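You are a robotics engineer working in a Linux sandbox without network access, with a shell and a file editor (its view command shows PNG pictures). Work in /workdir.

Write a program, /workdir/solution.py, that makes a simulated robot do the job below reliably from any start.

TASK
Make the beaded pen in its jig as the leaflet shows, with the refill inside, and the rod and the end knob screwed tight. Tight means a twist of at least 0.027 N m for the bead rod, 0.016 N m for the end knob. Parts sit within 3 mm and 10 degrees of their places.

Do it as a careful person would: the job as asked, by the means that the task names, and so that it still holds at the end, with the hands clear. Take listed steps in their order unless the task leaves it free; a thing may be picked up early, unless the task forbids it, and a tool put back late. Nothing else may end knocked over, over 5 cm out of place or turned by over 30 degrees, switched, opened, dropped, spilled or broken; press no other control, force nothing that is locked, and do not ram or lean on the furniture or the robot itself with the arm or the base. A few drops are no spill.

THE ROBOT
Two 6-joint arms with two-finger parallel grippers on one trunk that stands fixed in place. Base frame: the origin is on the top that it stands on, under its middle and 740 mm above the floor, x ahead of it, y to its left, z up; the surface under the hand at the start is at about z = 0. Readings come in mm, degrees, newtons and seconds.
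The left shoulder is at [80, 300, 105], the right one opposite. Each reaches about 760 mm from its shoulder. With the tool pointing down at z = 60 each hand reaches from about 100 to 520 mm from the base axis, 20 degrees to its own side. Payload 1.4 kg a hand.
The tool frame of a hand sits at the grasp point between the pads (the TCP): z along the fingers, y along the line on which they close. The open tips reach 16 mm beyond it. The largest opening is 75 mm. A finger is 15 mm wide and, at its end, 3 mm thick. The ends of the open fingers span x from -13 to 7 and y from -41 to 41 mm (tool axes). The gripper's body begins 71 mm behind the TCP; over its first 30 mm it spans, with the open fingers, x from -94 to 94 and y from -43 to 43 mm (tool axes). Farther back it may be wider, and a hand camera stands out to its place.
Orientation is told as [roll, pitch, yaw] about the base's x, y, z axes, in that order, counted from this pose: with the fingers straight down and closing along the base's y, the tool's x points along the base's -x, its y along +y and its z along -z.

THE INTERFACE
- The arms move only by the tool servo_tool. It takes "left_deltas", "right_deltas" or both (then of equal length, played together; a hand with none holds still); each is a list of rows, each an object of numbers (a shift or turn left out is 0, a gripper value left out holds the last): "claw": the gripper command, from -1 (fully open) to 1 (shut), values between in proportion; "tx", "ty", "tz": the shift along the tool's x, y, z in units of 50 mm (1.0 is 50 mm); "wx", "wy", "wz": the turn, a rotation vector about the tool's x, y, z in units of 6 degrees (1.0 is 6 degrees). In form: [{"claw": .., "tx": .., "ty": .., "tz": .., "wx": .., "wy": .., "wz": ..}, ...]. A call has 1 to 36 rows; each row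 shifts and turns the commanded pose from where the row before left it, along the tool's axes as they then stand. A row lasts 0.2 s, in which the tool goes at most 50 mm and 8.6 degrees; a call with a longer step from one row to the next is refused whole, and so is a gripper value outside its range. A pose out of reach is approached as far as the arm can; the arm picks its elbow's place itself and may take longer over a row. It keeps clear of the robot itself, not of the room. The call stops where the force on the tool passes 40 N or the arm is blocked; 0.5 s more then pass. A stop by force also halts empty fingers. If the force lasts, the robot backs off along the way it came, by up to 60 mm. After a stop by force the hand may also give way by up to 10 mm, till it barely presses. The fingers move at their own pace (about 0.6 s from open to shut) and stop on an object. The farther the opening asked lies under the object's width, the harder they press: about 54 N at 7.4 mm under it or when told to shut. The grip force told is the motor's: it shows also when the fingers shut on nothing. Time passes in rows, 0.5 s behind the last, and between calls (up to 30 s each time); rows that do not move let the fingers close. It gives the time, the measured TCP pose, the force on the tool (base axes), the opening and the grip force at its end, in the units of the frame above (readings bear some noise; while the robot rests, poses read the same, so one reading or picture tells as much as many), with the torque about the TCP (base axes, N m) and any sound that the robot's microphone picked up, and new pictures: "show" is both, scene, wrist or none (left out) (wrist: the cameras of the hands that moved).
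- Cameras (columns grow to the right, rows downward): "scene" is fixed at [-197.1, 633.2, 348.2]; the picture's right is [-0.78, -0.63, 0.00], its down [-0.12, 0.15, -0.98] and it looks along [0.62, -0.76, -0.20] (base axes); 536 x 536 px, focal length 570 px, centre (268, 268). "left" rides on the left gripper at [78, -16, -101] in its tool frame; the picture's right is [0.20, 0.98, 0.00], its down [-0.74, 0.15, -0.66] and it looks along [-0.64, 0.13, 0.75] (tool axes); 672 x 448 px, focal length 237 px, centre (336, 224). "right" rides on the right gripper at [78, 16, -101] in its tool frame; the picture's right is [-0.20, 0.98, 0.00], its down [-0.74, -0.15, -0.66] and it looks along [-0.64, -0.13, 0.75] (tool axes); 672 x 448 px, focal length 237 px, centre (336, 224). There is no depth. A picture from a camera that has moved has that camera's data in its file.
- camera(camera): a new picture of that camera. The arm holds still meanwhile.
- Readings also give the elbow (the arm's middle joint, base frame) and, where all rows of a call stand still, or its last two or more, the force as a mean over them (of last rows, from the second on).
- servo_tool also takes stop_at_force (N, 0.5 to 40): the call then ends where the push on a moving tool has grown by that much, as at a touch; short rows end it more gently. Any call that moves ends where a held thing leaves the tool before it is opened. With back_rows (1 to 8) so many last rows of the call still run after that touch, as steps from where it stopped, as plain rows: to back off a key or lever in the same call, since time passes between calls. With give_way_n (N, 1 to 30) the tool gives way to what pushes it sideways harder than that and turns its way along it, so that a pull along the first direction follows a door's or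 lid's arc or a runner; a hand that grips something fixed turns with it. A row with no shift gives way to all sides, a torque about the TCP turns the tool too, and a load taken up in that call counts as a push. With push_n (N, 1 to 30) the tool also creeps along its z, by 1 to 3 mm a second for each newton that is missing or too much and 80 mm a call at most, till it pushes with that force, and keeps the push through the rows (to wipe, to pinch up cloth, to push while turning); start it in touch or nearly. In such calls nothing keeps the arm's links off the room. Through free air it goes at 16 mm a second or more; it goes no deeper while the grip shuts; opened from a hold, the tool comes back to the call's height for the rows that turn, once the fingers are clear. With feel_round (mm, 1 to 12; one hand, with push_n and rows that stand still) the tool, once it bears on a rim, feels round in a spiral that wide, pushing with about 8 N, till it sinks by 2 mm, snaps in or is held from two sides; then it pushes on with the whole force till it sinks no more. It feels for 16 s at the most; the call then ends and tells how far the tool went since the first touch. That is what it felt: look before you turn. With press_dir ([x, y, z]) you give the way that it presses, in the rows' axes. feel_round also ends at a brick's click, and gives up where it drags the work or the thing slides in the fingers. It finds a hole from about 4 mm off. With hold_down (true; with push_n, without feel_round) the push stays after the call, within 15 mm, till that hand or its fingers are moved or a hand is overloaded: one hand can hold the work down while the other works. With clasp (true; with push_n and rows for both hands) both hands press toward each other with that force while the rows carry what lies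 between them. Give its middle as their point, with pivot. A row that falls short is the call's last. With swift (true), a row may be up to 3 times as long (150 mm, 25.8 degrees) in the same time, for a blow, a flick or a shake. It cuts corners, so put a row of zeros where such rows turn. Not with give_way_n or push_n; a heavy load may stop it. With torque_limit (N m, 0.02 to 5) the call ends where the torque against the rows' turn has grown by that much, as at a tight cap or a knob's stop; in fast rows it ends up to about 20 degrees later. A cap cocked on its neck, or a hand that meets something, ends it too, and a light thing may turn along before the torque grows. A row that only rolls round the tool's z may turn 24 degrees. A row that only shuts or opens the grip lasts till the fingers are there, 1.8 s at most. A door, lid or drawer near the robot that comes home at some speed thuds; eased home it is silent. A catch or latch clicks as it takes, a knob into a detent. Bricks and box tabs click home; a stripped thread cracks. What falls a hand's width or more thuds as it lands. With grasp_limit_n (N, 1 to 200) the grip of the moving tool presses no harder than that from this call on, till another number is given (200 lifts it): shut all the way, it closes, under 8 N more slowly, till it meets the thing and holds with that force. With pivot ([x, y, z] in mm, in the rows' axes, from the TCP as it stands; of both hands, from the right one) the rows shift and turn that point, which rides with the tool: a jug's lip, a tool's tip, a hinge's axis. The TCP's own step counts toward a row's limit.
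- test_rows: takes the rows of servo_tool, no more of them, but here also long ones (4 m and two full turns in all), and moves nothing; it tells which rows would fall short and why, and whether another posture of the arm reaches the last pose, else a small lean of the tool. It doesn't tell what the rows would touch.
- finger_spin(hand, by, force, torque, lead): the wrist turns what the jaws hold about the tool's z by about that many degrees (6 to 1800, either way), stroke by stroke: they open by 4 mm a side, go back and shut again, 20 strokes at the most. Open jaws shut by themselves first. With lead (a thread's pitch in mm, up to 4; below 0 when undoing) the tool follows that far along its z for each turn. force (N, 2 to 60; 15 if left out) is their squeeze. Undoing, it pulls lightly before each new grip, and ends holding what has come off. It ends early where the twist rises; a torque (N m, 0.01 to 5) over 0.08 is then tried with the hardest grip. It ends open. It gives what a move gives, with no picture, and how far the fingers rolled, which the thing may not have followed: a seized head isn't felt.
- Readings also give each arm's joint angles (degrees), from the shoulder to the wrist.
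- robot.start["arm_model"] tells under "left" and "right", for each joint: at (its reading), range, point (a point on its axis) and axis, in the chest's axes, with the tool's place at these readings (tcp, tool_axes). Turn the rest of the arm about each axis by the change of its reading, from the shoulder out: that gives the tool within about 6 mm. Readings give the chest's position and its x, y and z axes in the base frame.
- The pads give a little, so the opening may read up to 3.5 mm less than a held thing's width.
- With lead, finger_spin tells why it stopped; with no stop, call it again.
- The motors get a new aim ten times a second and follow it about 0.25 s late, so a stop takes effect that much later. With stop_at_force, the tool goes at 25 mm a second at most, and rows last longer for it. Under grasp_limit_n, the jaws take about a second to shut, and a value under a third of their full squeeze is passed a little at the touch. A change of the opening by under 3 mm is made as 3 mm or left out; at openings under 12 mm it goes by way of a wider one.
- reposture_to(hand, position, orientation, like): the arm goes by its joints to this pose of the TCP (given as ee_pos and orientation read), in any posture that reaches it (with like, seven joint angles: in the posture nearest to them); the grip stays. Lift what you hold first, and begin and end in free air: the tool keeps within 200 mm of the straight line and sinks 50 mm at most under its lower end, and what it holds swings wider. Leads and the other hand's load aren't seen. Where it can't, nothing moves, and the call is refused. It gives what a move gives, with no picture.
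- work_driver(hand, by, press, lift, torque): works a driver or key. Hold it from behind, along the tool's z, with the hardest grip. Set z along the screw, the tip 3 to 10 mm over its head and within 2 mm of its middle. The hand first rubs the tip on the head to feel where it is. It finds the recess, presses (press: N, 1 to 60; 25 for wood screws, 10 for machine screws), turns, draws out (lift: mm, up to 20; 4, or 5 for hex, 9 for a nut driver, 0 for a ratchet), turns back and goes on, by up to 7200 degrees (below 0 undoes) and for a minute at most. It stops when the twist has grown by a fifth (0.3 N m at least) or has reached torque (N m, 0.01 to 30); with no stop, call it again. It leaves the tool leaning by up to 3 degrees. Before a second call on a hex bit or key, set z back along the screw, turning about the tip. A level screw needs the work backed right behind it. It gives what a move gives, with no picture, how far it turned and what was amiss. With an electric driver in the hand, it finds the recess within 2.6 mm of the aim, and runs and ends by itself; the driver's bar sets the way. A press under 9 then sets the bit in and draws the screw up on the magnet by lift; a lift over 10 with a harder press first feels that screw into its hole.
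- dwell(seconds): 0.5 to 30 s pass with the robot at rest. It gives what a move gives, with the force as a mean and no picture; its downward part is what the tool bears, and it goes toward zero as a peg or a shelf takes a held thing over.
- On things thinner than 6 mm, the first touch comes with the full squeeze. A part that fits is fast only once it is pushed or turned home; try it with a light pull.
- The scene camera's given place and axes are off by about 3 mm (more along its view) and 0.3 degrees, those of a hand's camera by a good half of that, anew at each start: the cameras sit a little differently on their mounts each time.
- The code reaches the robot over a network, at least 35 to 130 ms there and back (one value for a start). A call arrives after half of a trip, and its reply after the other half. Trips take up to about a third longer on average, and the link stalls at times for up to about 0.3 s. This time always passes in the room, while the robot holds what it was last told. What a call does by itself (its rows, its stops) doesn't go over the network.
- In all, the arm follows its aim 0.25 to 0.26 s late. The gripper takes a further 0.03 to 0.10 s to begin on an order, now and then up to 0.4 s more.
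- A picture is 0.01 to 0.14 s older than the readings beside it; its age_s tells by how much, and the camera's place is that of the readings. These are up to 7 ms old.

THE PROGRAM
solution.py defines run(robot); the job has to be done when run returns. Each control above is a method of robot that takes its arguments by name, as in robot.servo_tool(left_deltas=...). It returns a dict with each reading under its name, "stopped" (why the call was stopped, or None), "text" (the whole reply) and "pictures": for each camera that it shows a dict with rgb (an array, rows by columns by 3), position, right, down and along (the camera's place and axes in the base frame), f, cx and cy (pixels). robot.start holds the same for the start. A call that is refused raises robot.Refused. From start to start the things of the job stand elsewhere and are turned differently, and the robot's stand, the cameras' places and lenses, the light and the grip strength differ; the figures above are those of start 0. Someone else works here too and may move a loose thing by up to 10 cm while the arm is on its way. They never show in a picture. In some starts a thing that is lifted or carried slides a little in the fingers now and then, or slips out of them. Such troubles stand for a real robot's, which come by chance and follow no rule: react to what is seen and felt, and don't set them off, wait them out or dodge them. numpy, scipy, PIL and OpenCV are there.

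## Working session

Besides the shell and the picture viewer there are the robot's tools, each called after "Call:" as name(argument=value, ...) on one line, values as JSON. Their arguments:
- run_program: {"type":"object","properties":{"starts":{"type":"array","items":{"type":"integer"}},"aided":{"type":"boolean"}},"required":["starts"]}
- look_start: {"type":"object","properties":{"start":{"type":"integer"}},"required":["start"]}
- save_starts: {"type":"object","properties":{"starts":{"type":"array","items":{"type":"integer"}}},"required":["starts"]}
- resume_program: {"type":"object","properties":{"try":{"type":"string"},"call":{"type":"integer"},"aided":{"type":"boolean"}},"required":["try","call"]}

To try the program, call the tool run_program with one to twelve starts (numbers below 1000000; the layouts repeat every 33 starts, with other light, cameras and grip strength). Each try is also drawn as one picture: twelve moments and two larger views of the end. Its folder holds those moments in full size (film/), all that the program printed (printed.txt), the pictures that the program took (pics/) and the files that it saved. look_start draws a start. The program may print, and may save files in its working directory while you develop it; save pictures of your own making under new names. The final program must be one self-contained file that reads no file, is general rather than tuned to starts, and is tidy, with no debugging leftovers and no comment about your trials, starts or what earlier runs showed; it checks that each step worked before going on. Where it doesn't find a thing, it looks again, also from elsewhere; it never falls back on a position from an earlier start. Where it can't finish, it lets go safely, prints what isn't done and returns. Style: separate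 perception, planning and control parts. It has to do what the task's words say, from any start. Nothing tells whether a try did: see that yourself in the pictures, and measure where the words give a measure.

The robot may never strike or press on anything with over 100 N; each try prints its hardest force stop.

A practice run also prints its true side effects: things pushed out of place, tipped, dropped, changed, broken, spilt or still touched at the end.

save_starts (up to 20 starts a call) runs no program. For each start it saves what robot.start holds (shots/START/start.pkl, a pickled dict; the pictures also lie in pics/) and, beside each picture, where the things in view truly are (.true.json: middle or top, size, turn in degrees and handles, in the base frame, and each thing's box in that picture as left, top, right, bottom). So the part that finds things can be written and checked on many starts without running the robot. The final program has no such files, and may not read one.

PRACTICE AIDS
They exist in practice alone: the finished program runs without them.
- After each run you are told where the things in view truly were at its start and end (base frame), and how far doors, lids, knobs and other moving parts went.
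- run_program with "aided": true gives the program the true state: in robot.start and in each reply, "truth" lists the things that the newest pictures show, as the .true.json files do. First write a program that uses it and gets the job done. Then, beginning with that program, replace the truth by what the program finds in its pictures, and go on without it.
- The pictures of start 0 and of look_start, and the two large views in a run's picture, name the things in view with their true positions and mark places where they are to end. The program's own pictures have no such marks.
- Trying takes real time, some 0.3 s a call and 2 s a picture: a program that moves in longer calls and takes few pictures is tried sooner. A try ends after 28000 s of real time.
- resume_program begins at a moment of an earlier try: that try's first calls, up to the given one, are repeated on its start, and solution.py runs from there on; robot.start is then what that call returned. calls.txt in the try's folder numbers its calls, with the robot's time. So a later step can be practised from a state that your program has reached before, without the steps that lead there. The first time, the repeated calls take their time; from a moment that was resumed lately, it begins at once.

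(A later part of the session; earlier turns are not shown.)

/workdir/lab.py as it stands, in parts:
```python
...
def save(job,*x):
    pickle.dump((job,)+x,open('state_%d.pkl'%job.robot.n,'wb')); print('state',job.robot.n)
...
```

View /workdir/runs/040_start249/film.png

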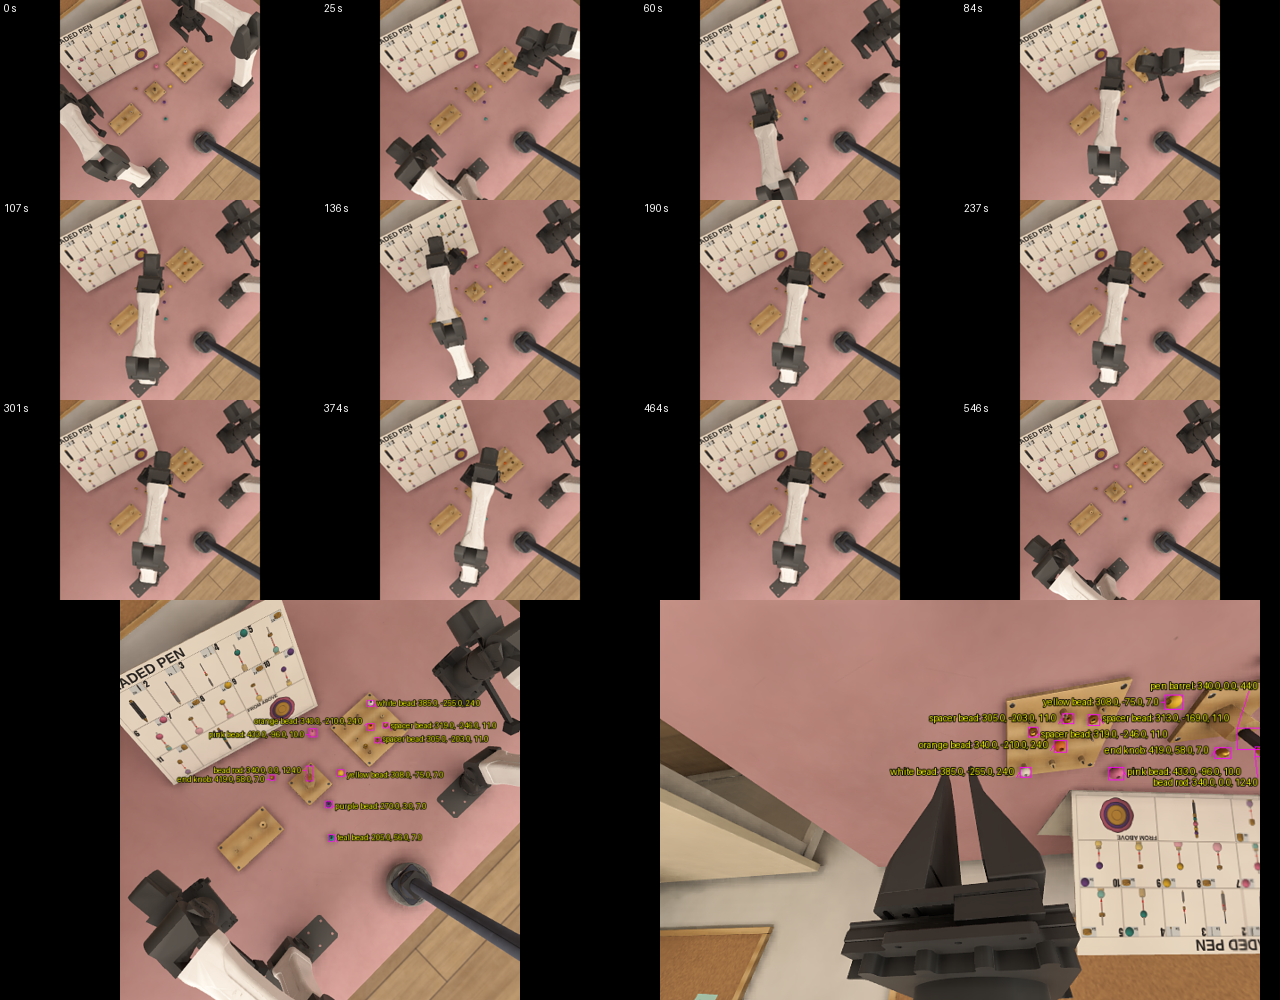

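```bash
cd /workdir && ls runs/040_start249 runs/040_start249/pics | head -150 | tr '\n' ' '; echo; sed -n 95,260p runs/040_start249/calls.txt | cut -c1-110; sed -n 2236,2292p solution.py
```

```text
runs/040_start249: calls.txt film film.png pics printed.txt solution.py  runs/040_start249/pics: 000_left.json 000_left.png 000_right.json 000_right.png 000_scene.json 000_scene.png 005_left.json 005_left.png 007_left.json 007_left.png 010_left.json 010_left.png 012_left.json 012_left.png 014_left.json 014_left.png 017_left.json 017_left.png 019_left.json 019_left.png 023_right.json 023_right.png 025_right.json 025_right.png 027_right.json 027_right.png 030_right.json 030_right.png 032_right.json 032_right.png 034_right.json 034_right.png 037_right.json 037_right.png 041_left.json 041_left.png 045_left.json 045_left.png 049_left.json 049_left.png 054_left.json 054_left.png 055_right.json 055_right.png 060_left.json 060_left.png 061_right.json 061_right.png 068_left.json 068_left.png 069_right.json 069_right.png 071_left.json 071_left.png 072_right.json 072_right.png 077_left.json 077_left.png 078_right.json 078_right.png 082_left.json 082_left.png 087_left.json 087_left.png 093_left.json 093_left.png 098_left.json 098_left.png 099_right.json 099_right.png 104_left.json 104_left.png 105_right.json 105_right.png 107_left.json 107_left.png 108_right.json 108_right.png 113_left.json 113_left.png 114_right.json 114_right.png 118_left.json 118_left.png 119_left.json 119_left.png 120_right.json 120_right.png 122_left.json 122_left.png 124_left.json 124_left.png 125_left.json 125_left.png 126_right.json 126_right.png 128_left.json 128_left.png 131_left.json 131_left.png 133_left.json 133_left.png 136_left.json 136_left.png 193_left.json 193_left.png 196_left.json 196_left.png 198_left.json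 198_left.png 229_left.json 229_left.png 232_left.json 232_left.png 234_left.json 234_left.png 264_left.json 264_left.png 266_left.json 266_left.png 269_left.json 269_left.png 298_left.json 298_left.png 
95 120.4 s camera
96 120.5 s camera
97 123.1 s servo_tool
98 127.3 s servo_tool
99 127.4 s camera
100 127.5 s camera
101 127.5 s camera
102 129.4 s servo_tool
103 129.5 s camera
104 131.7 s servo_tool
105 131.9 s camera
106 132.0 s camera
107 132.1 s camera
108 133.8 s servo_tool
109 133.8 s camera
110 135.9 s servo_tool
111 135.9 s camera
112 141.9 s servo_tool
113 141.9 s camera
114 144.3 s servo_tool
115 144.3 s camera
116 146.3 s servo_tool
117 150.7 s servo_tool
118 151.9 s servo_tool
119 156.4 s servo_tool
120 157.6 s servo_tool
121 162.0 s servo_tool
122 163.2 s servo_tool
123 167.5 s servo_tool
124 168.7 s servo_tool
125 173.0 s servo_tool
126 174.0 s servo_tool
127 178.3 s servo_tool
128 180.2 s servo_tool
129 184.6 s servo_tool
130 185.8 s servo_tool
131 190.2 s servo_tool
132 191.9 s servo_tool
133 196.4 s servo_tool
134 197.6 s servo_tool
135 202.0 s servo_tool
136 203.3 s servo_tool
137 207.7 s servo_tool
138 208.8 s servo_tool
139 213.3 s servo_tool
140 215.0 s servo_tool
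141 219.3 s servo_tool
142 220.3 s servo_tool
143 224.7 s servo_tool
144 225.8 s servo_tool
145 230.2 s servo_tool
146 231.4 s servo_tool
147 235.7 s servo_tool
148 237.4 s servo_tool
149 241.8 s servo_tool
150 242.7 s servo_tool
151 247.1 s servo_tool
152 248.9 s servo_tool
153 253.4 s servo_tool
154 254.6 s servo_tool
155 259.0 s servo_tool
156 260.9 s servo_tool
157 265.3 s servo_tool
158 266.4 s servo_tool
159 270.8 s servo_tool
160 272.8 s servo_tool
161 279.4 s servo_tool
162 279.5 s camera
163 285.7 s servo_tool
164 285.8 s camera
165 288.2 s servo_tool
166 288.2 s camera
167 290.2 s servo_tool
168 294.6 s servo_tool
169 295.7 s servo_tool
170 300.1 s servo_tool
171 301.2 s servo_tool
172 305.6 s servo_tool
173 306.8 s servo_tool
174 311.1 s servo_tool
175 313.0 s servo_tool
176 317.4 s servo_tool
177 318.5 s servo_tool
178 322.9 s servo_tool
179 324.6 s servo_tool
180 328.9 s servo_tool
181 330.1 s servo_tool
182 334.5 s servo_tool
183 336.2 s servo_tool
184 340.6 s servo_tool
185 341.7 s servo_tool
186 346.1 s servo_tool
187 347.8 s servo_tool
188 352.1 s servo_tool
189 353.3 s servo_tool
190 357.7 s servo_tool
191 359.6 s servo_tool
192 367.5 s servo_tool
193 367.6 s camera
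194 374.2 s servo_tool
195 374.3 s camera
196 376.7 s servo_tool
197 376.7 s camera
198 379.2 s servo_tool
199 383.6 s servo_tool
200 384.8 s servo_tool
201 389.1 s servo_tool
202 391.0 s servo_tool
203 395.4 s servo_tool
204 396.5 s servo_tool
205 400.9 s servo_tool
206 402.1 s servo_tool
207 406.4 s servo_tool
208 407.6 s servo_tool
209 411.9 s servo_tool
210 413.1 s servo_tool
211 417.5 s servo_tool
212 418.6 s servo_tool
213 423.0 s servo_tool
214 424.8 s servo_tool
215 429.1 s servo_tool
216 430.1 s servo_tool
217 434.5 s servo_tool
218 436.6 s servo_tool
219 440.9 s servo_tool
220 441.9 s servo_tool
221 446.2 s servo_tool
222 448.3 s servo_tool
223 455.1 s servo_tool
224 455.2 s camera
225 461.9 s servo_tool
226 461.9 s camera
227 464.3 s servo_tool
228 464.4 s camera
229 466.3 s servo_tool
230 470.7 s servo_tool
231 471.9 s servo_tool
232 476.3 s servo_tool
233 477.5 s servo_tool
234 481.9 s servo_tool
235 483.0 s servo_tool
236 487.4 s servo_tool
237 489.2 s servo_tool
238 493.5 s servo_tool
239 494.7 s servo_tool
240 499.1 s servo_tool
241 501.0 s servo_tool
242 505.4 s servo_tool
243 506.6 s servo_tool
244 510.9 s servo_tool
245 512.6 s servo_tool
246 517.0 s servo_tool
247 518.0 s servo_tool
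248 522.4 s servo_tool
249 523.7 s servo_tool
250 528.1 s servo_tool
251 529.1 s servo_tool
252 533.4 s servo_tool
253 535.4 s servo_tool
254 541.4 s servo_tool
255 541.5 s camera
256 545.7 s servo_tool
        return False

    # ---- screwing

    def stroke(self, arm, step, arc, force):
        """Grips a part on the pen, turns it along an arc, lets go and turns back; tells whether the grip held."""
        arm.fingers(0, force)
        if not arm.grips(step.shape):
            raise Trouble("the fingers did not shut on the %s" % step.shape.name)
        held = arm.send(arm.rows_through(shifted(arc, np.outer(np.linspace(0.5, 2, len(arc)), -UP)), 100))
        arm.fingers(step.shape.width + 9)
        arm.move(arm.rows_through(arc[::-1], 100), 0.2)
        return held

    def turn_on(self, arm, step, arc, angle):
        """Turns a part on the pen by some angle, firmly at the last; the fingers slide on it once it is tight."""
        arm.travel(arm.solve(arm.stand_off(arc[0]))[0][0], step.shape.width + 20)
        arm.look()
        arm.slide(arc[0])
        arm.look()
        count = int(angle / np.linalg.norm(pose_error(arc[0], arc[-1])[3:]))
        for force in [step.thread.running] * (count - 1) + [step.thread.tightening] * 2:
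            if not any(self.stroke(arm, step, arc, force) for _ in range(3)):
                raise Trouble("the %s keeps slipping from the fingers" % step.shape.name)
        arm.withdraw()

    def screw(self, step):
        """Turns a part till it is down on its thread and two more turns do not lower it."""
        arm, arc = plan_strokes(self.scene, self.arms, step)
        for angle in (0, step.thread.turn, 720, 720, 720):
            if angle:
                self.turn_on(arm, step, arc, angle)
            height = self.height_on_pen(step, [self.side_look(arm, step)])
            if height is None:
                raise Trouble("the %s does not show on the pen" % step.shape.name)
            self.heights.append(height)
            halfway = max(step.loose_height, *self.heights) - step.thread.travel / 2
            if angle and self.heights[-2] - 0.5 < height < halfway:
                return
        raise Failure("the %s does not go down on its thread" % step.shape.name)

    def straighten(self, step):
        """Makes sure that the pen stands upright in its jig; a stroke on its top part brings it there."""
        for _ in range(3):
            self.sight_pen([self.side_look(arm, step) for arm in self.arms])
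            if np.linalg.norm(self.on_pen(step.height)[:2]) < 2.0:
                return
            arm, arc = plan_strokes(self.scene, self.arms, step)
            self.turn_on(arm, step, arc, 0)
            self.pen_axis = UP

    # ---- the whole

    def recover(self):
        """Brings the hands clear after some trouble, and takes note of a part that has left the fingers."""
        for arm in self.arms:
            if arm.load and not arm.grips(arm.load.shape):
```

```bash
cd /workdir && ls tmp | tr '\n' ' '; echo; python3 - <<'E'
from PIL import Image
fs=['131_left','193_left','229_left','264_left','298_left','196_left']
W=Image.new('RGB',(672*3,448*2))
for i,f in enumerate(fs):
    W.paste(Image.open(f'runs/040_start249/pics/{f}.png').convert('RGB'),((i%3)*672,(i//3)*448))
W.save('tmp/v249.png')
E
sed -n 505,530p solution.py >/dev/null; sed -n 795,945p solution.py
```

```text
a.png an1.py an2.py an3.py an4.py b.png b1.py b2.py b3.py b4.py beads.pkl c.png c1.py c2.py col.py dry.py e1.py e2.py e3.py e4.py e5.py e6.py e7.py ed.py g1.py g2.py g3.py g4.py g5.py g6.py g7.py g8.py h1.py k1.py k2.py k3.py k4.py k5.py k6.py k7.py k8.py k9.py m.png mem.log modes.txt mont.py o1.txt o2.txt p1.py p2.py pen_v1.py pen_v2.py pnp.pkl q1.py q2.py reach.py s.sh shots.pkl sol_drop.py sol_full.py sol_knob.py src_ctx3 src_ctx4 src_ctx6a src_ctx7a sv.py t1.py t2.py t3.py t4.py tab.py tips.py v1.py v2.py v3.py v4.py w1.py 
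# ======================================================================================
# Perception: the parts
# ======================================================================================

EDGE_STEP = 0.5  # pixels between the samples across an outline
PLAIN = 0.3  # the least support for an outline that is really there


def outline(view, part, piece):
    """Points along the outline of a piece in a view, with their pixels and outward directions."""
    points = to_world(part.pose, piece.points)
    pixels = view.project(points)
    hull = cv2.convexHull(pixels.astype(np.float32), returnPoints=False)[:, 0]
    hull = np.r_[hull, hull[0]]
    run = np.r_[0, np.cumsum(np.linalg.norm(np.diff(pixels[hull], axis=0), axis=1))]
    marks = np.linspace(0, run[-1], int(np.clip(run[-1] / 1.2, 24, 160)), endpoint=False)
    points = np.column_stack([np.interp(marks, run, column) for column in points[hull].T])
    pixels = view.project(points)
    along = np.roll(pixels, -1, 0) - np.roll(pixels, 1, 0)
    normals = unit(along[:, ::-1] * [1, -1] + 1e-9)
    normals *= np.sign(((pixels - pixels.mean(0)) * normals).sum())
    lengthwise = unit(view.project(points + part.axis) - pixels + 1e-9)
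    keep = (view.depth(points) > 20) & (np.abs((lengthwise * normals).sum(1)) <= piece.ends + 1e-6)
    return points[keep], pixels[keep], normals[keep]


def edge_evidence(view, part, piece, reach):
    """For points of an outline: how they move with the part and with blur, and how like its edge each offset looks."""
    points, pixels, normals = outline(view, part, piece)
    offsets = np.arange(-reach - 3, reach + 4) * EDGE_STEP
    places = pixels[:, None] + offsets[:, None] * normals[:, None]
    visible = view.open_at(places)
    keep = visible[:, reach + 3]
    if not keep.any():
        return np.zeros((0, 6)), np.zeros((0, 2 * reach + 1))
    points, pixels, normals, places, visible = (a[keep] for a in (points, pixels, normals, places, visible))
    beside = (normals[:, ::-1] * [1, -1])[:, None] * (1.5 if piece.ends < 0.3 else 0.7)
    colours = np.mean([view.sample(places + side * beside) for side in (-1, 0, 1)], 0)
    change = colours[:, 4:-2] - colours[:, 2:-4]
    size = np.linalg.norm(change - 0.55 * change.mean(-1, keepdims=True), axis=-1)
    size *= 150 / (colours[:, 3:-3].mean(-1) + 40)
    strength = size ** 2 / (size ** 2 + 16) * (0.5 + 0.5 * size / (size + 25))
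    strength *= size / (maximum_filter1d(size, 7, axis=1) + 1e-6)
    if piece.colour:
        unlike = colour_distances(view, colours)[..., COLOUR_NAMES == piece.colour].min(-1)
        strength *= 0.25 + 0.75 * np.clip((unlike[:, 6:] - unlike[:, :-6]) / 0.2, 0, 1)
    moves = [np.broadcast_to(v, points.shape) for v in np.eye(3)]
    moves += [np.radians(np.cross(v, points - part.place)) for v in part.pose[:3, :2].T]
    slopes = np.column_stack([((view.project(points + 0.1 * move) - pixels) * normals).sum(1) for move in moves])
    return np.column_stack([slopes / 0.1, np.ones(len(slopes))]) / EDGE_STEP, np.where(visible[:, 3:-3], strength, 0.15)


def edge_strength(views, part):
    """How much the edges near a part's outline look like its own."""
    strengths = [edge_evidence(view, part, piece, 5)[1].max(1) for view in views for piece in part.shape.pieces]
    return np.concatenate(strengths + [np.zeros(20)]).mean()


def nudged(part, change):
    return Part(part.shape, part.place + change[:3], turn(part.pose[:3, :2] @ change[3:5]) @ part.axis)


@dataclass
class Fit:
    """A part as its outline shows it: how well the edges agree (0 to 1), and over how many points."""
    part: Part
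    support: float = 0.0
    points: int = 0
    change: np.ndarray = None
    information: np.ndarray = None


def fit_outline(views, guess, shift, tilt, pieces=None, blur=0.0):
    """The pose near a guess at which a part's outline best follows the edges; shift and tilt are the doubts."""
    spread = np.r_[np.broadcast_to(shift, 3), tilt, tilt, blur] + 1e-3
    random = np.random.default_rng(0)
    fit, total = Fit(guess), np.zeros(6)
    for width in (1.0, 0.35, 0.1):
        reach = int(min(6 + width * 10 * (spread[:3].max() + np.radians(tilt) * guess.shape.height), 70))
        evidence = [edge_evidence(view, fit.part, piece, reach)
                    for view in views for piece in pieces or guess.shape.pieces]
        slopes, strength = (np.vstack(column) for column in zip(*evidence))
        if len(slopes) < 8:
            return Fit(guess)
        rows, offsets = np.arange(len(slopes))[:, None], np.arange(-reach, reach + 1)
        change = np.zeros(6)
        for scale in (1.3, 0.4, 0.12):
            trials = change + np.vstack([np.zeros(6), random.normal(0, scale * width * spread, (700, 6))])
            columns = np.clip(np.round(slopes @ trials.T), -reach, reach).astype(int) + reach
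            scores = strength[rows, columns].sum(0) - 0.6 * (((total + trials) / spread) ** 2).sum(1)
            change = trials[scores.argmax()]
        for _ in range(6):
            weights = strength ** 4 * np.exp(-0.5 * ((offsets - (slopes @ change)[:, None]) / 1.6) ** 2) + 1e-9
            found = weights @ offsets / weights.sum(1)
            trust = 0.5 * np.minimum(weights.max(1) ** 0.5, 0.5)
            information = slopes.T * trust @ slopes + np.diag(spread ** -2)
            change = np.linalg.solve(information, slopes.T @ (trust * found) - total / spread ** 2)
        columns = np.clip(np.round(slopes @ change), -reach, reach).astype(int) + reach
        total = total + change
        fit = Fit(nudged(guess, total), strength[rows[:, 0], columns].mean(), len(slopes))
        fit.change, fit.information = total[:5], np.linalg.inv(np.linalg.inv(information)[:5, :5])
    return fit


def measure(views, guess, shift, tilt, pieces=None):
    """A part as all the views show it, or None. Each view is fitted alone, so that they need not quite agree."""
    body = np.vstack(guess.bodies())
    fits = [fit_outline([view.short_of(body)], guess, shift, tilt, pieces, blur=0.25) for view in views]
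    if min(fit.support for fit in fits) < PLAIN or min(fit.points for fit in fits) < 8:
        return None
    prior = np.diag((np.r_[np.broadcast_to(shift, 3), tilt, tilt] + 1e-3) ** -2)
    information = sum(fit.information for fit in fits) - (len(fits) - 1) * prior
    return nudged(guess, np.linalg.solve(information, sum(fit.information @ fit.change for fit in fits)))


def directions(count, lowest=0.0):
    """Directions spread evenly over the part of a sphere above some height."""
    z = 1 - (np.arange(count) / count) * (1 - lowest)
    angles = 2.39996 * np.arange(count)
    return np.column_stack([np.sqrt(1 - z * z) * np.cos(angles), np.sqrt(1 - z * z) * np.sin(angles), z])


BORE_AXES = directions(2500)
MOUTHS = np.vstack([[0, 0, 0]] + [ring_of_balls(MOUTH * share, 0, 0)[:, :3] for share in (0.4, 0.7, 0.9)])
MOUTHS = MOUTHS @ np.array([axes_along(axis).T for axis in BORE_AXES])


def blemishes(view, bead):
    """A square map of where a bead's face departs from smooth shading, and the axes of that map."""
    radius, place = bead.shape.width / 2, fit_outline([view], bead, 0.7, 0).part.place
    axes, (u, v) = axes_along(view.eye - place), np.meshgrid(*[np.linspace(-1, 1, 41)] * 2)
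    pixels = view.project(place + radius * np.stack([u, v], -1) @ axes[:, :2].T)
    shades = np.log(view.sample(pixels).clip(0) + 20).reshape(-1, 3)
    inside = ((np.hypot(u, v) < 1 - 0.4 / radius) & view.open_at(pixels)).ravel()
    w = np.sqrt(np.maximum(1 - u * u - v * v, 0))
    terms = np.stack([u ** 0, u, v, w, u * u, v * v, u * v, u * w, v * w], -1).reshape(-1, 9)
    trust = inside[:, None] * 1.0
    for _ in range(5):
        misses = shades - terms @ np.linalg.lstsq(terms * trust, shades * trust, rcond=None)[0]
        trust = (inside / (1 + (misses ** 2).sum(1) / 0.06 ** 2) ** 0.75)[:, None]
    size = (np.minimum(misses, 0.35 * misses) ** 2).sum(1)  # bright spots are mostly glints
    return np.float32(inside * (size / (size + 0.04) - 0.25)).reshape(u.shape), axes


def with_bore(views, bead):
    """A bead with its axis along the bore, as the mouths at the ends of that show it."""
    scores = 0
    for view in views:
        marks, axes = blemishes(view, bead)
        facing = BORE_AXES @ axes[:, 2]
        mouths = np.sign(facing)[:, None, None] * (bead.shape.height / 2 * BORE_AXES[:, None] + MOUTHS)
```

View /workdir/tmp/v249.png

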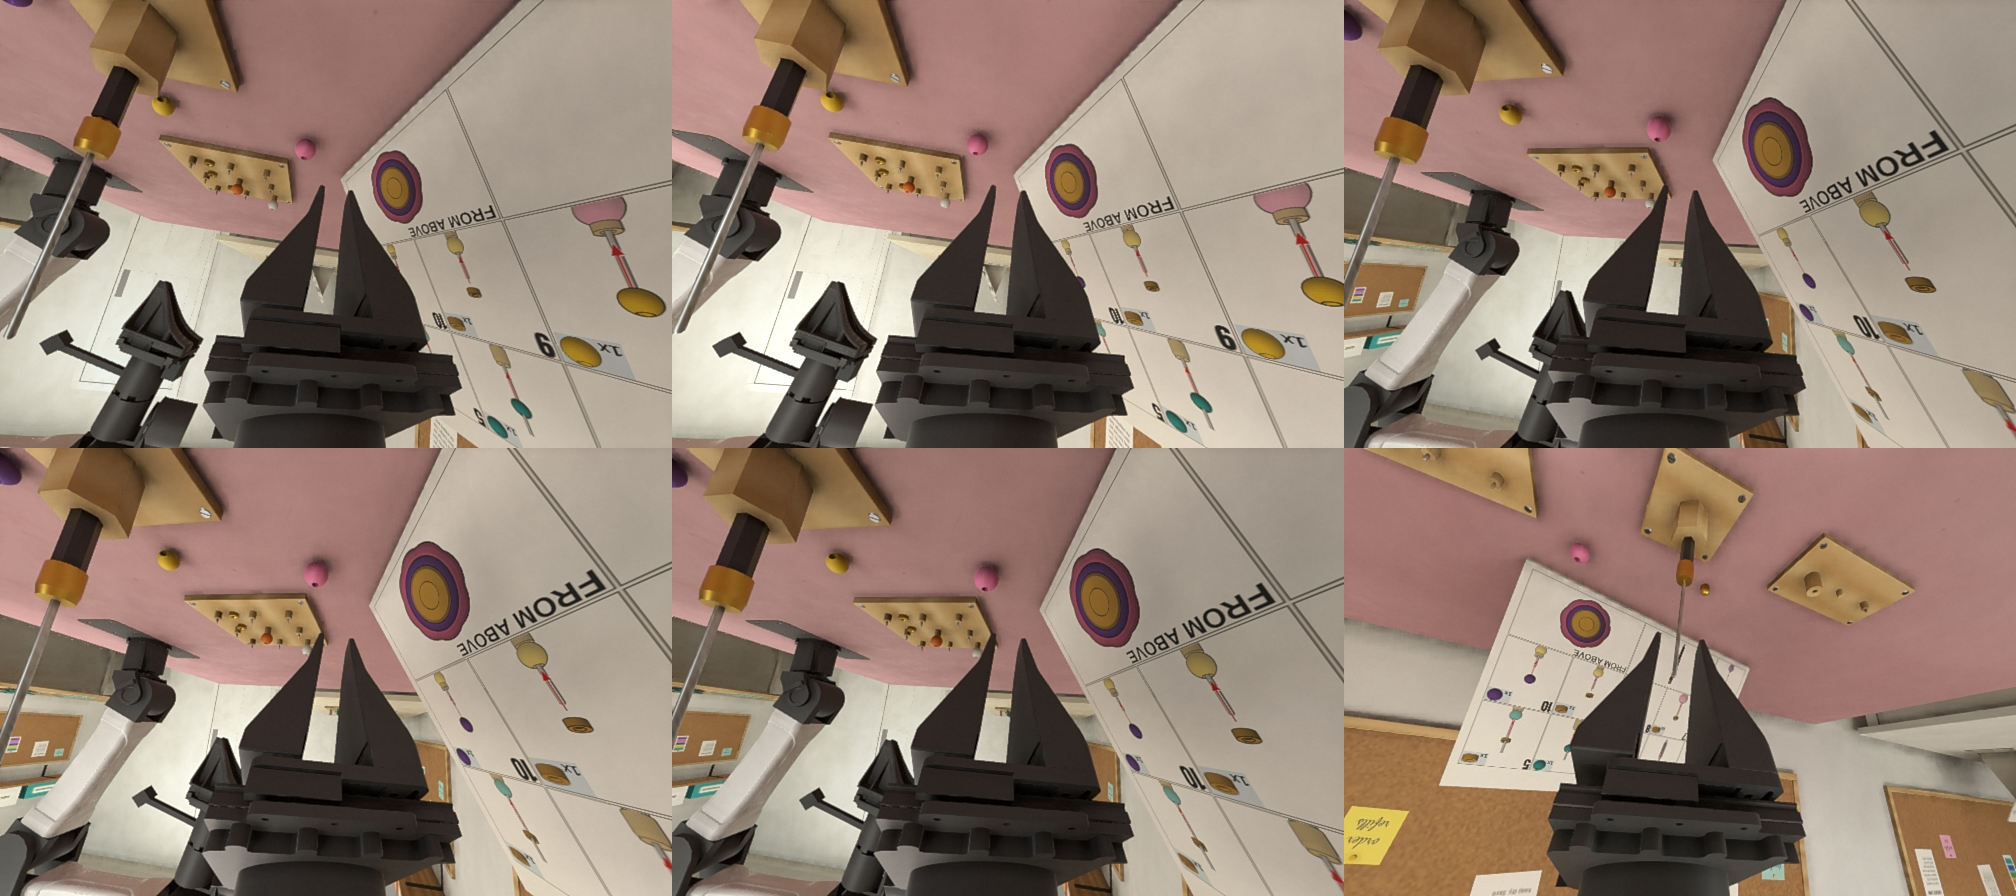

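```bash
cd /workdir && cat tmp/sol_full.py; ls; wc -l src/* dev*.py 2>/dev/null; cat tmp/s.sh
```

```text
import sys; sys.path.insert(0,'/workdir')
from lab import *
import builtins, traceback
START=int(os.getcwd().split('start')[-1].split('_')[0])
LOG=open('log.txt','w',buffering=1); say=builtins.print
def quiet(*a,**k):
    say(*a,file=LOG)
    if str(a[0]).startswith(('Stopped','Not done','The pen')): say(*a)
builtins.print=quiet
def spot(s,shape,views,low,high):
    pickle.dump((s.screened(views),shape,low,high,s.robot.truth,s.robot.O),open('spot_%d.pkl'%s.robot.n,'wb'))
wrap_method(Bench,'spot',None,spot)
if 1: wrap_method(Job,'screw',lambda s,r,st:s.robot.O is not None and tr(s.robot,'knob','rod','barrel'))
wrap_method(Job,'relay',None,lambda s,*a:save(s))
wrap_method(Job,'shove',None,lambda s,p,arm,a,b:print('[%d] SHOVE'%s.robot.n,desc(p),arm.side,(b-a)[:3,3],'lean %.0f'%lean_of(a)))
wrap_method(Job,'clear_away',None,lambda s,*a:save(s))
MODE=eval(open('/workdir/tmp/modes.txt').read()).get(START,'')
rnd=np.random.default_rng(START); DONE=set()
if 'quick' in MODE:
    _screw=Job.screw
    def screw(s,st):
        if st.shape is KNOB: return
        arm,arc=plan_strokes(s.scene,s.arms,st); s.rest(arm.other); s.turn_on(arm,st,arc,1400)
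    Job.screw=screw
if 'drop' in MODE:
    LIMIT[0]=1300
    _line_up=Job.line_up
    def line_up(s,arm,step):
        k=len(s.done)
        if k in DONE or k<2 and 'sticks' not in MODE: return _line_up(s,arm,step)
        DONE.add(k); hold=plan_hold(s.scene,arm,arm.load,pen_seat(step)); s.rest(arm.other)
        goal=arm.solve(presenting(arm.load,s.on_pen(step.top+12-step.shape.foot),hold.azimuth))[0][0]
        path=np.vstack(free_path(Room(s.scene,arm,arm.opening,arm.load),arm.chain,arm.joints,goal))
        arm.move(arm.rows_along(path[:int(len(path)*rnd.uniform(0,.9))+1],130)); print('DROP at',arm.load.moved(arm.tool).place)
        arm.fingers(step.shape.width+6); raise Trouble('FORCED')
    Job.line_up=line_up
if 'shove' in MODE:
    LIMIT[0]=1300
    _pick=Job.pick
    def pick(s,g,p):
        k=len(s.done)
        if k>=2 and k not in DONE:
            DONE.add(k); plan=plan_shove(s.scene,s.arms,p) if p.place[2]<19 else None
            if plan: s.shove(p,*plan); raise Trouble('FORCED')
        return _pick(s,g,p)
    Job.pick=pick
if 'odd' in MODE:
    def rolled(arm,part):
        t,h=odd_grasps(arm,part); keep=(np.abs(t[:,2,1])>.25) if part.shape.is_ball else lean_of(t)>42
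        return t[keep],h[keep]
    pen.plan_pick.__defaults__=((rolled,plain_grasps,odd_grasps),)

if 'twist' in MODE:
    _stroke=Job.stroke
    def stroke(s,arm,step,arc,force):
        arm.fingers(0,force); g=arm.reading[arm.side+'_grip_force']; t0=np.array(arm.reading[arm.side+'_wrist_torque'])
        held=arm.send(arm.rows_through(shifted(arc,np.outer(np.linspace(0.5,2,len(arc)),-UP)),100))
        g1=arm.reading[arm.side+'_grip_force']; t1=np.array(arm.reading[arm.side+'_wrist_torque'])
        arm.fingers(step.shape.width+9); arm.move(arm.rows_through(arc[::-1],100),0.2); s.robot.camera(camera=arm.side)
        print('STROKE ask %d grip %.0f>%.0f tz %.2f'%(force,g,g1,t1[2]-t0[2]),[(t['name'][-4:],t['yaw']) for t in things(s.robot.truth) if t['name'] in(step.shape.name,'pen barrel','bead rod')])
        return held
    Job.stroke=stroke
    _sc=Job.screw
    def screw2(s,st):
        _sc(s,st); arm,arc=plan_strokes(s.scene,s.arms,st)
        arm.travel(arm.solve(arm.stand_off(arc[0]))[0][0],st.shape.width+20); arm.look(); arm.slide(arc[0]); print('EXTRA')
        for f in ((200,200,200) if st.shape is ROD else (25,35,35)): s.stroke(arm,st,arc,f)
        arm.withdraw()
    Job.screw=screw2

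wrap_method(Job,'straighten',None,lambda s,st:wrap_method(Job,'sight_pen',lambda s,r,v:print('UPRIGHT',r,s.on_pen(175),[w.eye for w in v])))
def run(robot):
    t=time.time(); pen.run(Tap(robot)); print('real %.0f s'%(time.time()-t))

__pycache__
base.py
build.py
dev.py
kin.py
lab.py
off.py
pen.py
pics
reg.py
runs
shots
solution.py
src
start0
tmp
viz.py
vv.py
   144 src/10_base.py
   299 src/20_models.py
   351 src/30_view.py
   326 src/40_parts.py
   163 src/50_planning.py
   395 src/55_grasps.py
   196 src/60_arm.py
   481 src/70_job.py
    39 dev.py
  2394 total
#!/bin/bash
# short digest of runs
for d in /workdir/runs/$1*; do echo "== $d"; grep -v "^   settle\|sight inhand\|^   grip\|off aim\|^state\|RECOVER" $d/log.txt | cut -c1-170 | awk '/ height /{printf " h%s", $3; next} /PICK/{printf "\n%s",$0; next} {printf "\n%s",$0}'; echo; done
```

```bash
cd /workdir && sed -n 440,795p solution.py
```

```text
    rotation = Rotation.from_euler("xyz", reading[side + "_orientation"], degrees=True).as_matrix()
    return frame(rotation @ FINGERS_DOWN, reading[side + "_ee_pos"])


# ======================================================================================
# Perception: pictures and the calibration of the arms
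# ======================================================================================

class View:
    """One picture with the pose of its camera in the world."""

    def __init__(self, picture, pose, tint=(0, 0)):
        self.rgb = picture["rgb"].astype(np.float32)
        self.tint = tint
        self.focal = picture["f"]
        self.middle = np.array([picture["cx"] - 0.5, picture["cy"] - 0.5])
        self.pose = pose
        self.hidden, self.screens = np.zeros(self.rgb.shape[:2], np.uint8), []
        self.joints = self.slack = self.tool = None
        self.screws = 0

    @property
    def eye(self):
        return self.pose[:3, 3]

    def behind(self, screens):
        """The same view with other convex bodies hiding parts of it."""
        view = copy.copy(self)
        view.hidden, view.screens = np.zeros_like(self.hidden), []
        for corners in screens:
            view.hide(corners)
        return view

    def up_to(self, place, bodies):
        """The same view with those bodies as further screens that stand between the camera and a place."""
        sight = unit((place - self.eye)[:2])
        return self.behind(self.screens + [body for body in bodies if -70 < (body.mean(0) - place)[:2] @ sight < -4])

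    def short_of(self, points):
        """The same view without the screens that lie wholly beyond some points."""
        sight = unit(points.mean(0) - self.eye)
        return self.behind([corners for corners in self.screens if (corners @ sight).min() < (points @ sight).max()])

    def between_fingers(self, tool):
        """The same view without the screens that lie beyond the middle plane of a hand."""
        side = np.sign(to_local(tool, self.eye)[1])
        return self.behind([corners for corners in self.screens if (side * to_local(tool, corners)[:, 1]).max() > 0])

    def project(self, points):
        local = to_local(self.pose, points)
        return self.middle + self.focal * local[..., :2] / np.maximum(local[..., 2:], 1e-3)

    def depth(self, points):
        return to_local(self.pose, points)[..., 2]

    def sample(self, pixels, image=None, method=cv2.INTER_CUBIC):
        pixels = np.clip(pixels, -10, 2000).astype(np.float32)
        grid = pixels.reshape(-1, pixels.shape[-2], 2)
        values = cv2.remap(self.rgb if image is None else image, grid, None, method, borderMode=cv2.BORDER_REPLICATE)
        return values.reshape(pixels.shape[:-1] + values.shape[2:])

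    def open_at(self, pixels, border=2):
        """Which pixels lie in the picture and are not behind a hand."""
        height, width = self.hidden.shape
        inside = ((pixels >= border) & (pixels <= np.array([width, height]) - 1 - border)).all(-1)
        index = np.clip(np.round(pixels), 0, [width - 1, height - 1]).astype(int)
        return inside & (self.hidden[index[..., 1], index[..., 0]] == 0)

    def sees(self, points, border=2):
        return self.open_at(self.project(points), border) & (self.depth(points) > 20)

    def hide(self, corners, margin=2):
        """Marks the picture of a convex body as hidden."""
        self.screens.append(corners)
        if self.depth(corners).min() > 5:
            hull = cv2.convexHull(np.round(np.clip(self.project(corners), -5000, 5000)).astype(np.int32))
            cv2.fillConvexPoly(self.hidden, hull, 1)
            cv2.polylines(self.hidden, [hull], True, 1, 2 * margin - 1)


COLOURS = {  # redness and yellowness, counted from those of the table
    "table": [(0, 0)], "wood": [(-0.06, 0.36)], "grey": [(-0.24, 0.03)], "teal": [(-1.0, 0.03)],
    "gold": [(-0.06, 1.07), (0.0, 0.8), (0.25, 1.05), (0.35, 0.75)], "purple": [(0.12, -0.6)],
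    "pink": [(0.3, -0.23)], "blue": [(-0.6, -0.6)]}
COLOUR_NAMES = np.array([name for name, shades in COLOURS.items() for _ in shades])
COLOUR_SHADES = np.array([shade for shades in COLOURS.values() for shade in shades], np.float32)


def chroma(rgb):
    """Redness and yellowness, as logarithms that do not depend on brightness."""
    return -np.diff(np.log(np.maximum(rgb, 0) + 8), axis=-1)


def table_tint(picture):
    """The chroma of the table, which fills most of the first picture above the fingers."""
    shades = chroma(cv2.GaussianBlur(picture["rgb"].astype(np.float32), (0, 0), 1.0))[:170].reshape(-1, 2)
    return np.median(shades[(shades[:, 0] > 0.15) & (shades[:, 1] < 0.2)], 0)


def colour_distances(view, rgb):
    return np.linalg.norm((chroma(rgb) - view.tint)[..., None, :] - COLOUR_SHADES, axis=-1)


def colour_names(view, rgb):
    return COLOUR_NAMES[colour_distances(view, rgb).argmin(-1)]


def wood_map(view):
    """From 1 on the boards to -1 on the table, and 0 behind the hand."""
    redness, yellowness = np.moveaxis(chroma(cv2.GaussianBlur(view.rgb, (0, 0), 1.0)) - view.tint, -1, 0)
    wood = np.clip((yellowness - 0.15) / 0.1, -1, 1)
    table = (np.abs(yellowness) < 0.15) & (np.abs(redness) < 0.15)
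    return (np.where((wood > 0) | table, wood, -0.3) * (view.hidden == 0)).astype(np.float32)


ON_BOARDS = np.vstack([board_rim(-5, BOARD_TOP, 8), board_rim(-18, BOARD_TOP, 4)])
BESIDE_BOARDS = np.vstack([board_rim(7, 2, 8), board_rim(20, 0, 4)])


def board_match(view, wood, poses):
    """For some poses of a view's camera, how much the boards would look as they do in its map of wood."""
    points = np.vstack([ON_BOARDS, BESIDE_BOARDS])
    local = (points - poses[:, None, :3, 3]) @ poses[:, :3, :3]
    pixels = view.middle + view.focal * local[..., :2] / np.maximum(local[..., 2:], 1e-3)
    value = view.sample(pixels, wood, cv2.INTER_NEAREST) * view.open_at(pixels)
    on, beside = value[:, :len(ON_BOARDS)], value[:, len(ON_BOARDS):]
    return np.minimum(on, 2 * on).sum(1) + np.minimum(-0.3 * beside, -2 * beside).sum(1)


def find_station(views):
    """The rough pose of the station in the frame in which the views' poses are given."""
    trials = grid_of(np.arange(180, 461, 20), np.arange(-280, 281, 20), np.arange(-18, 19, 6))
    stations = frame(turn(trials[:, 2:] * UP), trials * [1, 1, 0])
    scores = sum(board_match(view, wood_map(view), np.linalg.inv(stations) @ view.pose) for view in views)
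    return stations[np.argmax(scores - 2 * np.abs(trials[:, 2]))]


def peak_offset(before, at, after):
    """Where a parabola through three neighbouring samples has its top."""
    return np.clip((before - after) / np.minimum(2 * (before - 2 * at + after), -1e-9), -0.5, 0.5)


def find_screws(view, reach):
    """Indices and pixels of the screws found within reach of where the view expects them."""
    step = 0.5
    ring = np.hypot(*np.meshgrid(*[np.arange(-6, 6.1, step)] * 2))
    disc = (ring < 6.1).astype(np.float32)
    pattern = np.clip((ring - 3.5) / 1.5 + 0.5, 0, 1).astype(np.float32)
    pattern = (pattern - (pattern * disc).sum() / disc.sum()) * disc
    pattern /= np.linalg.norm(pattern)
    run = np.arange(-reach - 6, reach + 6.1, step)
    patch = np.stack([*np.meshgrid(run, run), np.zeros((len(run), len(run)))], -1)
    found, pixels = [], []
    for index, screw in enumerate(SCREWS):
        sight = view.eye - screw
        if sight[2] < 0.25 * np.linalg.norm(sight) or not view.sees(screw + box_corners([-4, -4, 0], [4, 4, 0])).all():
            continue
        colours = view.sample(view.project(screw + patch))
        tint = colours[..., :2].mean(-1) - colours[..., 2]
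        mean = cv2.matchTemplate(tint, disc, cv2.TM_CCORR) / disc.sum()
        spread = cv2.matchTemplate(tint * tint, disc, cv2.TM_CCORR) - disc.sum() * mean ** 2
        match = cv2.matchTemplate(tint, pattern, cv2.TM_CCORR) / np.sqrt(np.maximum(spread, 1) + 9 * disc.sum())
        match[mean < 0.45 * np.percentile(tint, 90)] = 0
        row, column = np.unravel_index(match.argmax(), match.shape)
        if match[row, column] > 0.7 and 0 < min(row, column) and max(row, column) < len(match) - 1:
            spot = np.array([column + peak_offset(*match[row, column - 1:column + 2]),
                             row + peak_offset(*match[row - 1:row + 2, column])]) * step - reach
            found.append(index)
            pixels.append(view.project(screw + np.r_[spot, 0]))
    return np.array(found, int), np.array(pixels).reshape(-1, 2)


def find_fingertip(view, across):
    """The end of a finger on the plane of its front face; the view's pose is in the tool frame."""
    step = 0.2
    y, z = np.meshgrid(np.arange(across - 7, across + 7, step), np.arange(24, 0, -step))
    grey = view.sample(view.project(np.stack([np.full_like(y, 7.0), y, z], -1)))[..., 0]
    behind, finger = np.median(grey[:20]), np.percentile(grey[-30:], 15)
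    if grey[:20].std() > 0.1 * behind or finger > 0.7 * behind:
        return None
    _, labels, stats, _ = cv2.connectedComponentsWithStats((grey < (behind + finger) / 2).astype(np.uint8))
    mask = labels == 1 + stats[1:, cv2.CC_STAT_AREA].argmax()
    width = mask.sum(1) * step
    row = int(np.argmax(width >= 1.2))
    if not 10 < row < len(width) - 16 or not 2.0 < width[row + 15] < 7.0:
        return None
    end = z[row, 0] + step * (width[row] - 1.2) / (width[row] - width[row - 1])
    return np.array([7.0, y[row + 2:row + 8][mask[row + 2:row + 8]].mean(), end])


def camera_on_tool(picture, tool, opening):
    """The camera's pose in the tool frame as told, and as the two fingertips show it (or None)."""
    axes = nearest_rotation(np.column_stack([picture["right"], picture["down"], picture["along"]]))
    told = np.linalg.inv(tool) @ frame(axes, picture["position"])
    view = View(picture, told)
    tips = [find_fingertip(view, side * (opening / 2 + 0.5)) for side in (-1, 1)]
    if tips[0] is None or tips[1] is None:
        return told, None
    scale = (opening + 2 * FINGER_APEX[1]) / (tips[1][1] - tips[0][1])
    eye = FINGER_APEX * [1, 0, 1] - scale * (np.mean(tips, 0) - view.eye)
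    return told, frame(told[:3, :3], eye) if np.linalg.norm(eye - view.eye) < 8 else None


class Calibration:
    """A Kalman filter for where a hand truly is, given the angles of its motors.

    Its state holds the shift and turn of the arm's foot, an offset and a gain for each joint,
    a shift and turn of the tool, and a passing error for each joint that fades as the arm moves.
    """
    PRIOR = np.r_[0, 0, -5, 0, -1.1, 0, np.zeros(24)]
    SPREAD = np.r_[20, 20, 5, 0.5, 0.5, 3, 1.5, 1.5, 1.5, 1.5, 2, 3, 0.3, 0.4, 0.4, 0.6, 0.6, 0.3,
                   2, 1, 2.5, 0.3, 0.3, 0.3, [0.07] * 6]
    USUAL_JOINTS = np.array([35, 10, 85, 65, 90, 0])
    BACKLASH = np.array([0.12, 0, 0, 0, 0.04, 0.04])

    def __init__(self, kinematics):
        self.chain = kinematics
        self.placement = np.eye(4)
        self.mount = None
        self.joints, self.slack = kinematics.zero.copy(), np.zeros(6)
        self.reset()

    def reset(self):
        self.state, self.covariance = self.PRIOR.copy(), np.diag(self.SPREAD ** 2)
        self.seen_at = None

    def follow(self, joints):
        self.slack = np.clip(self.slack - (joints - self.joints), -self.BACKLASH, self.BACKLASH)
        self.joints = joints

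    def foot(self, state):
        pivot = self.chain.points[0] * [1, 1, 0]
        rotation = turn(state[..., 3:6])
        return self.placement @ frame(rotation, state[..., :3] + pivot - rotation @ pivot)

    def link_angles(self, joints, state, slack):
        gain = state[..., 12:18] * np.radians(joints - self.USUAL_JOINTS)
        return joints + state[..., 6:12] + gain + state[..., 24:30] + slack

    def tools(self, joints, state=None, slack=None):
        """True tool poses for rows of motor angles, or for rows of states."""
        state = self.state if state is None else state
        angles = self.link_angles(joints, state, self.slack if slack is None else slack)
        return self.foot(state) @ self.chain.forward(angles)[0] @ frame(turn(state[..., 21:24]), state[..., 18:21])

    def skeleton(self, joints):
        """The true places of the joints for rows of motor angles."""
        return to_world(self.foot(self.state), self.chain.forward(self.link_angles(joints, self.state, self.slack))[1])

    def motors(self, goals, guess):
        """Motor angles that bring the tool to true poses, and which poses can be reached."""
        tip = frame(turn(self.state[21:24]), self.state[18:21])
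        angles, reached = self.chain.inverse(np.linalg.inv(self.foot(self.state)) @ goals @ np.linalg.inv(tip), guess)
        joints = angles.copy()
        for _ in range(3):
            joints += angles - self.link_angles(joints, self.state, self.slack)
        return joints, reached

    def age(self, joints):
        if self.seen_at is not None:
            travel = np.abs(joints - self.seen_at).max()
            keep = np.r_[np.ones(24), np.full(6, np.exp(-travel / 25))]
            fresh = self.SPREAD ** 2 * (1 - keep ** 2)
            fresh[24:] += np.array([0.04, 0.015, 0.015, 0.015, 0.02, 0.02]) ** 2 * min(travel / 0.5, 1)
            self.state = self.state * keep
            self.covariance = self.covariance * np.outer(keep, keep) + np.diag(fresh)
        self.seen_at = joints

    def linearise(self, view, points, state):
        """Where a view should show some points, and how that changes with the state."""
        states = state + np.vstack([np.zeros(30), 0.01 * np.eye(30)])
        cameras = self.tools(view.joints, states, view.slack) @ self.mount
        local = (points - cameras[:, None, :3, 3]) @ cameras[:, :3, :3]
        pixels = (view.middle + view.focal * local[..., :2] / local[..., 2:]).reshape(31, -1)
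        return pixels[0], (pixels[1:] - pixels[0]).T / 0.01

    def absorb(self, view, reach, about=None):
        """The state and covariance after a search for screws in a view, and how many of them fit."""
        found, pixels = find_screws(view, reach)
        good = np.ones(len(found), bool)
        while good.any():
            state = self.state if about is None else about
            for _ in range(3 if about is None else 1):
                expected, slope = self.linearise(view, SCREWS[found[good]], state)
                surprise = pixels[good].ravel() - expected - slope @ (self.state - state)
                weight = np.linalg.inv(slope @ self.covariance @ slope.T + 0.2 ** 2 * np.eye(len(surprise)))
                gain = self.covariance @ slope.T @ weight
                state = self.state + gain @ surprise
            misfit = (np.abs(weight @ surprise) / np.sqrt(np.diag(weight))).reshape(-1, 2).max(1)
            if misfit.max() < 4:
                covariance = self.covariance - gain @ slope @ self.covariance
                return state, (covariance + covariance.T) / 2, int(good.sum())
            good[np.flatnonzero(good)[misfit.argmax()]] = False
        return self.state, self.covariance, 0

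    def place(self, view, state):
        view.tool = self.tools(view.joints, state, view.slack)[0]
        view.pose = view.tool @ self.mount

    def register(self, view):
        """Learns from the screws in a picture just taken, and sets the picture's pose."""
        self.age(view.joints)
        self.place(view, self.state)
        slope = self.linearise(view, to_world(view.pose, [[-120, -80, 220], [120, -80, 220]]), self.state)[1]
        doubt = np.sqrt(np.diag(slope @ self.covariance @ slope.T).max())
        for reach in (9, 6, 3) if doubt > 1.5 else (4,):
            state, covariance, count = self.absorb(view, reach)
            self.place(view, state)
        if count >= (5 if doubt > 8 else 3 if doubt > 3 else 1):
            self.state, self.covariance, view.screws = state, covariance, count
        self.place(view, self.state)

    def align(self, views):
        """A state under which the boards lie roughly right in all the views, by ever narrower random trials."""
        self.placement = np.eye(4)
        for view in views:
            self.place(view, self.PRIOR)
        self.placement = np.linalg.inv(find_station(views))
        random, maps = np.random.default_rng(0), [wood_map(view) for view in views]
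        mean, spread = np.zeros(24), 1.5 * np.eye(24)
        for _ in range(24):
            trials = random.multivariate_normal(mean, spread, 600)
            states = self.PRIOR + self.SPREAD * np.pad(trials, ((0, 0), (0, 6)))
            scores = sum(board_match(view, wood, self.tools(view.joints, states, view.slack) @ self.mount)
                         for view, wood in zip(views, maps)) - (trials ** 2).sum(1)
            best = np.argsort(-scores)[:80]
            steps, mean = trials[best] - mean, trials[best].mean(0)
            spread = 0.4 * spread + 0.6 * steps.T @ steps / len(best)
        return states[best].mean(0)

    def begin(self, views):
        """Learns from scratch from a round of views, and sets their poses."""
        about = self.align(views)
        for reach in (9, 6):
            self.reset()
            for view in views:
                self.age(view.joints)
                self.place(view, about)
                self.state, self.covariance, _ = self.absorb(view, reach, about)
            about = np.r_[self.state[:24], np.zeros(6)]
        for view in views:
            self.age(view.joints)
            self.place(view, about)
            state, _, view.screws = self.absorb(view, 4)
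            self.place(view, state)


def find_base(calibrations):
    """The pose of the robot's base frame, from where the two hands stood at first, as read and in truth."""
    read = np.array([calibration.chain.tool[:3, 3] for calibration in calibrations])
    true = np.array([calibration.tools(calibration.chain.zero)[0, :3, 3] for calibration in calibrations])
    rotation = turn(wrap(azimuth_of(true[0] - true[1]) - azimuth_of(read[0] - read[1])) * UP)
    return frame(rotation, (true.mean(0) - rotation @ read.mean(0)) * [1, 1, 0])


# ======================================================================================
```

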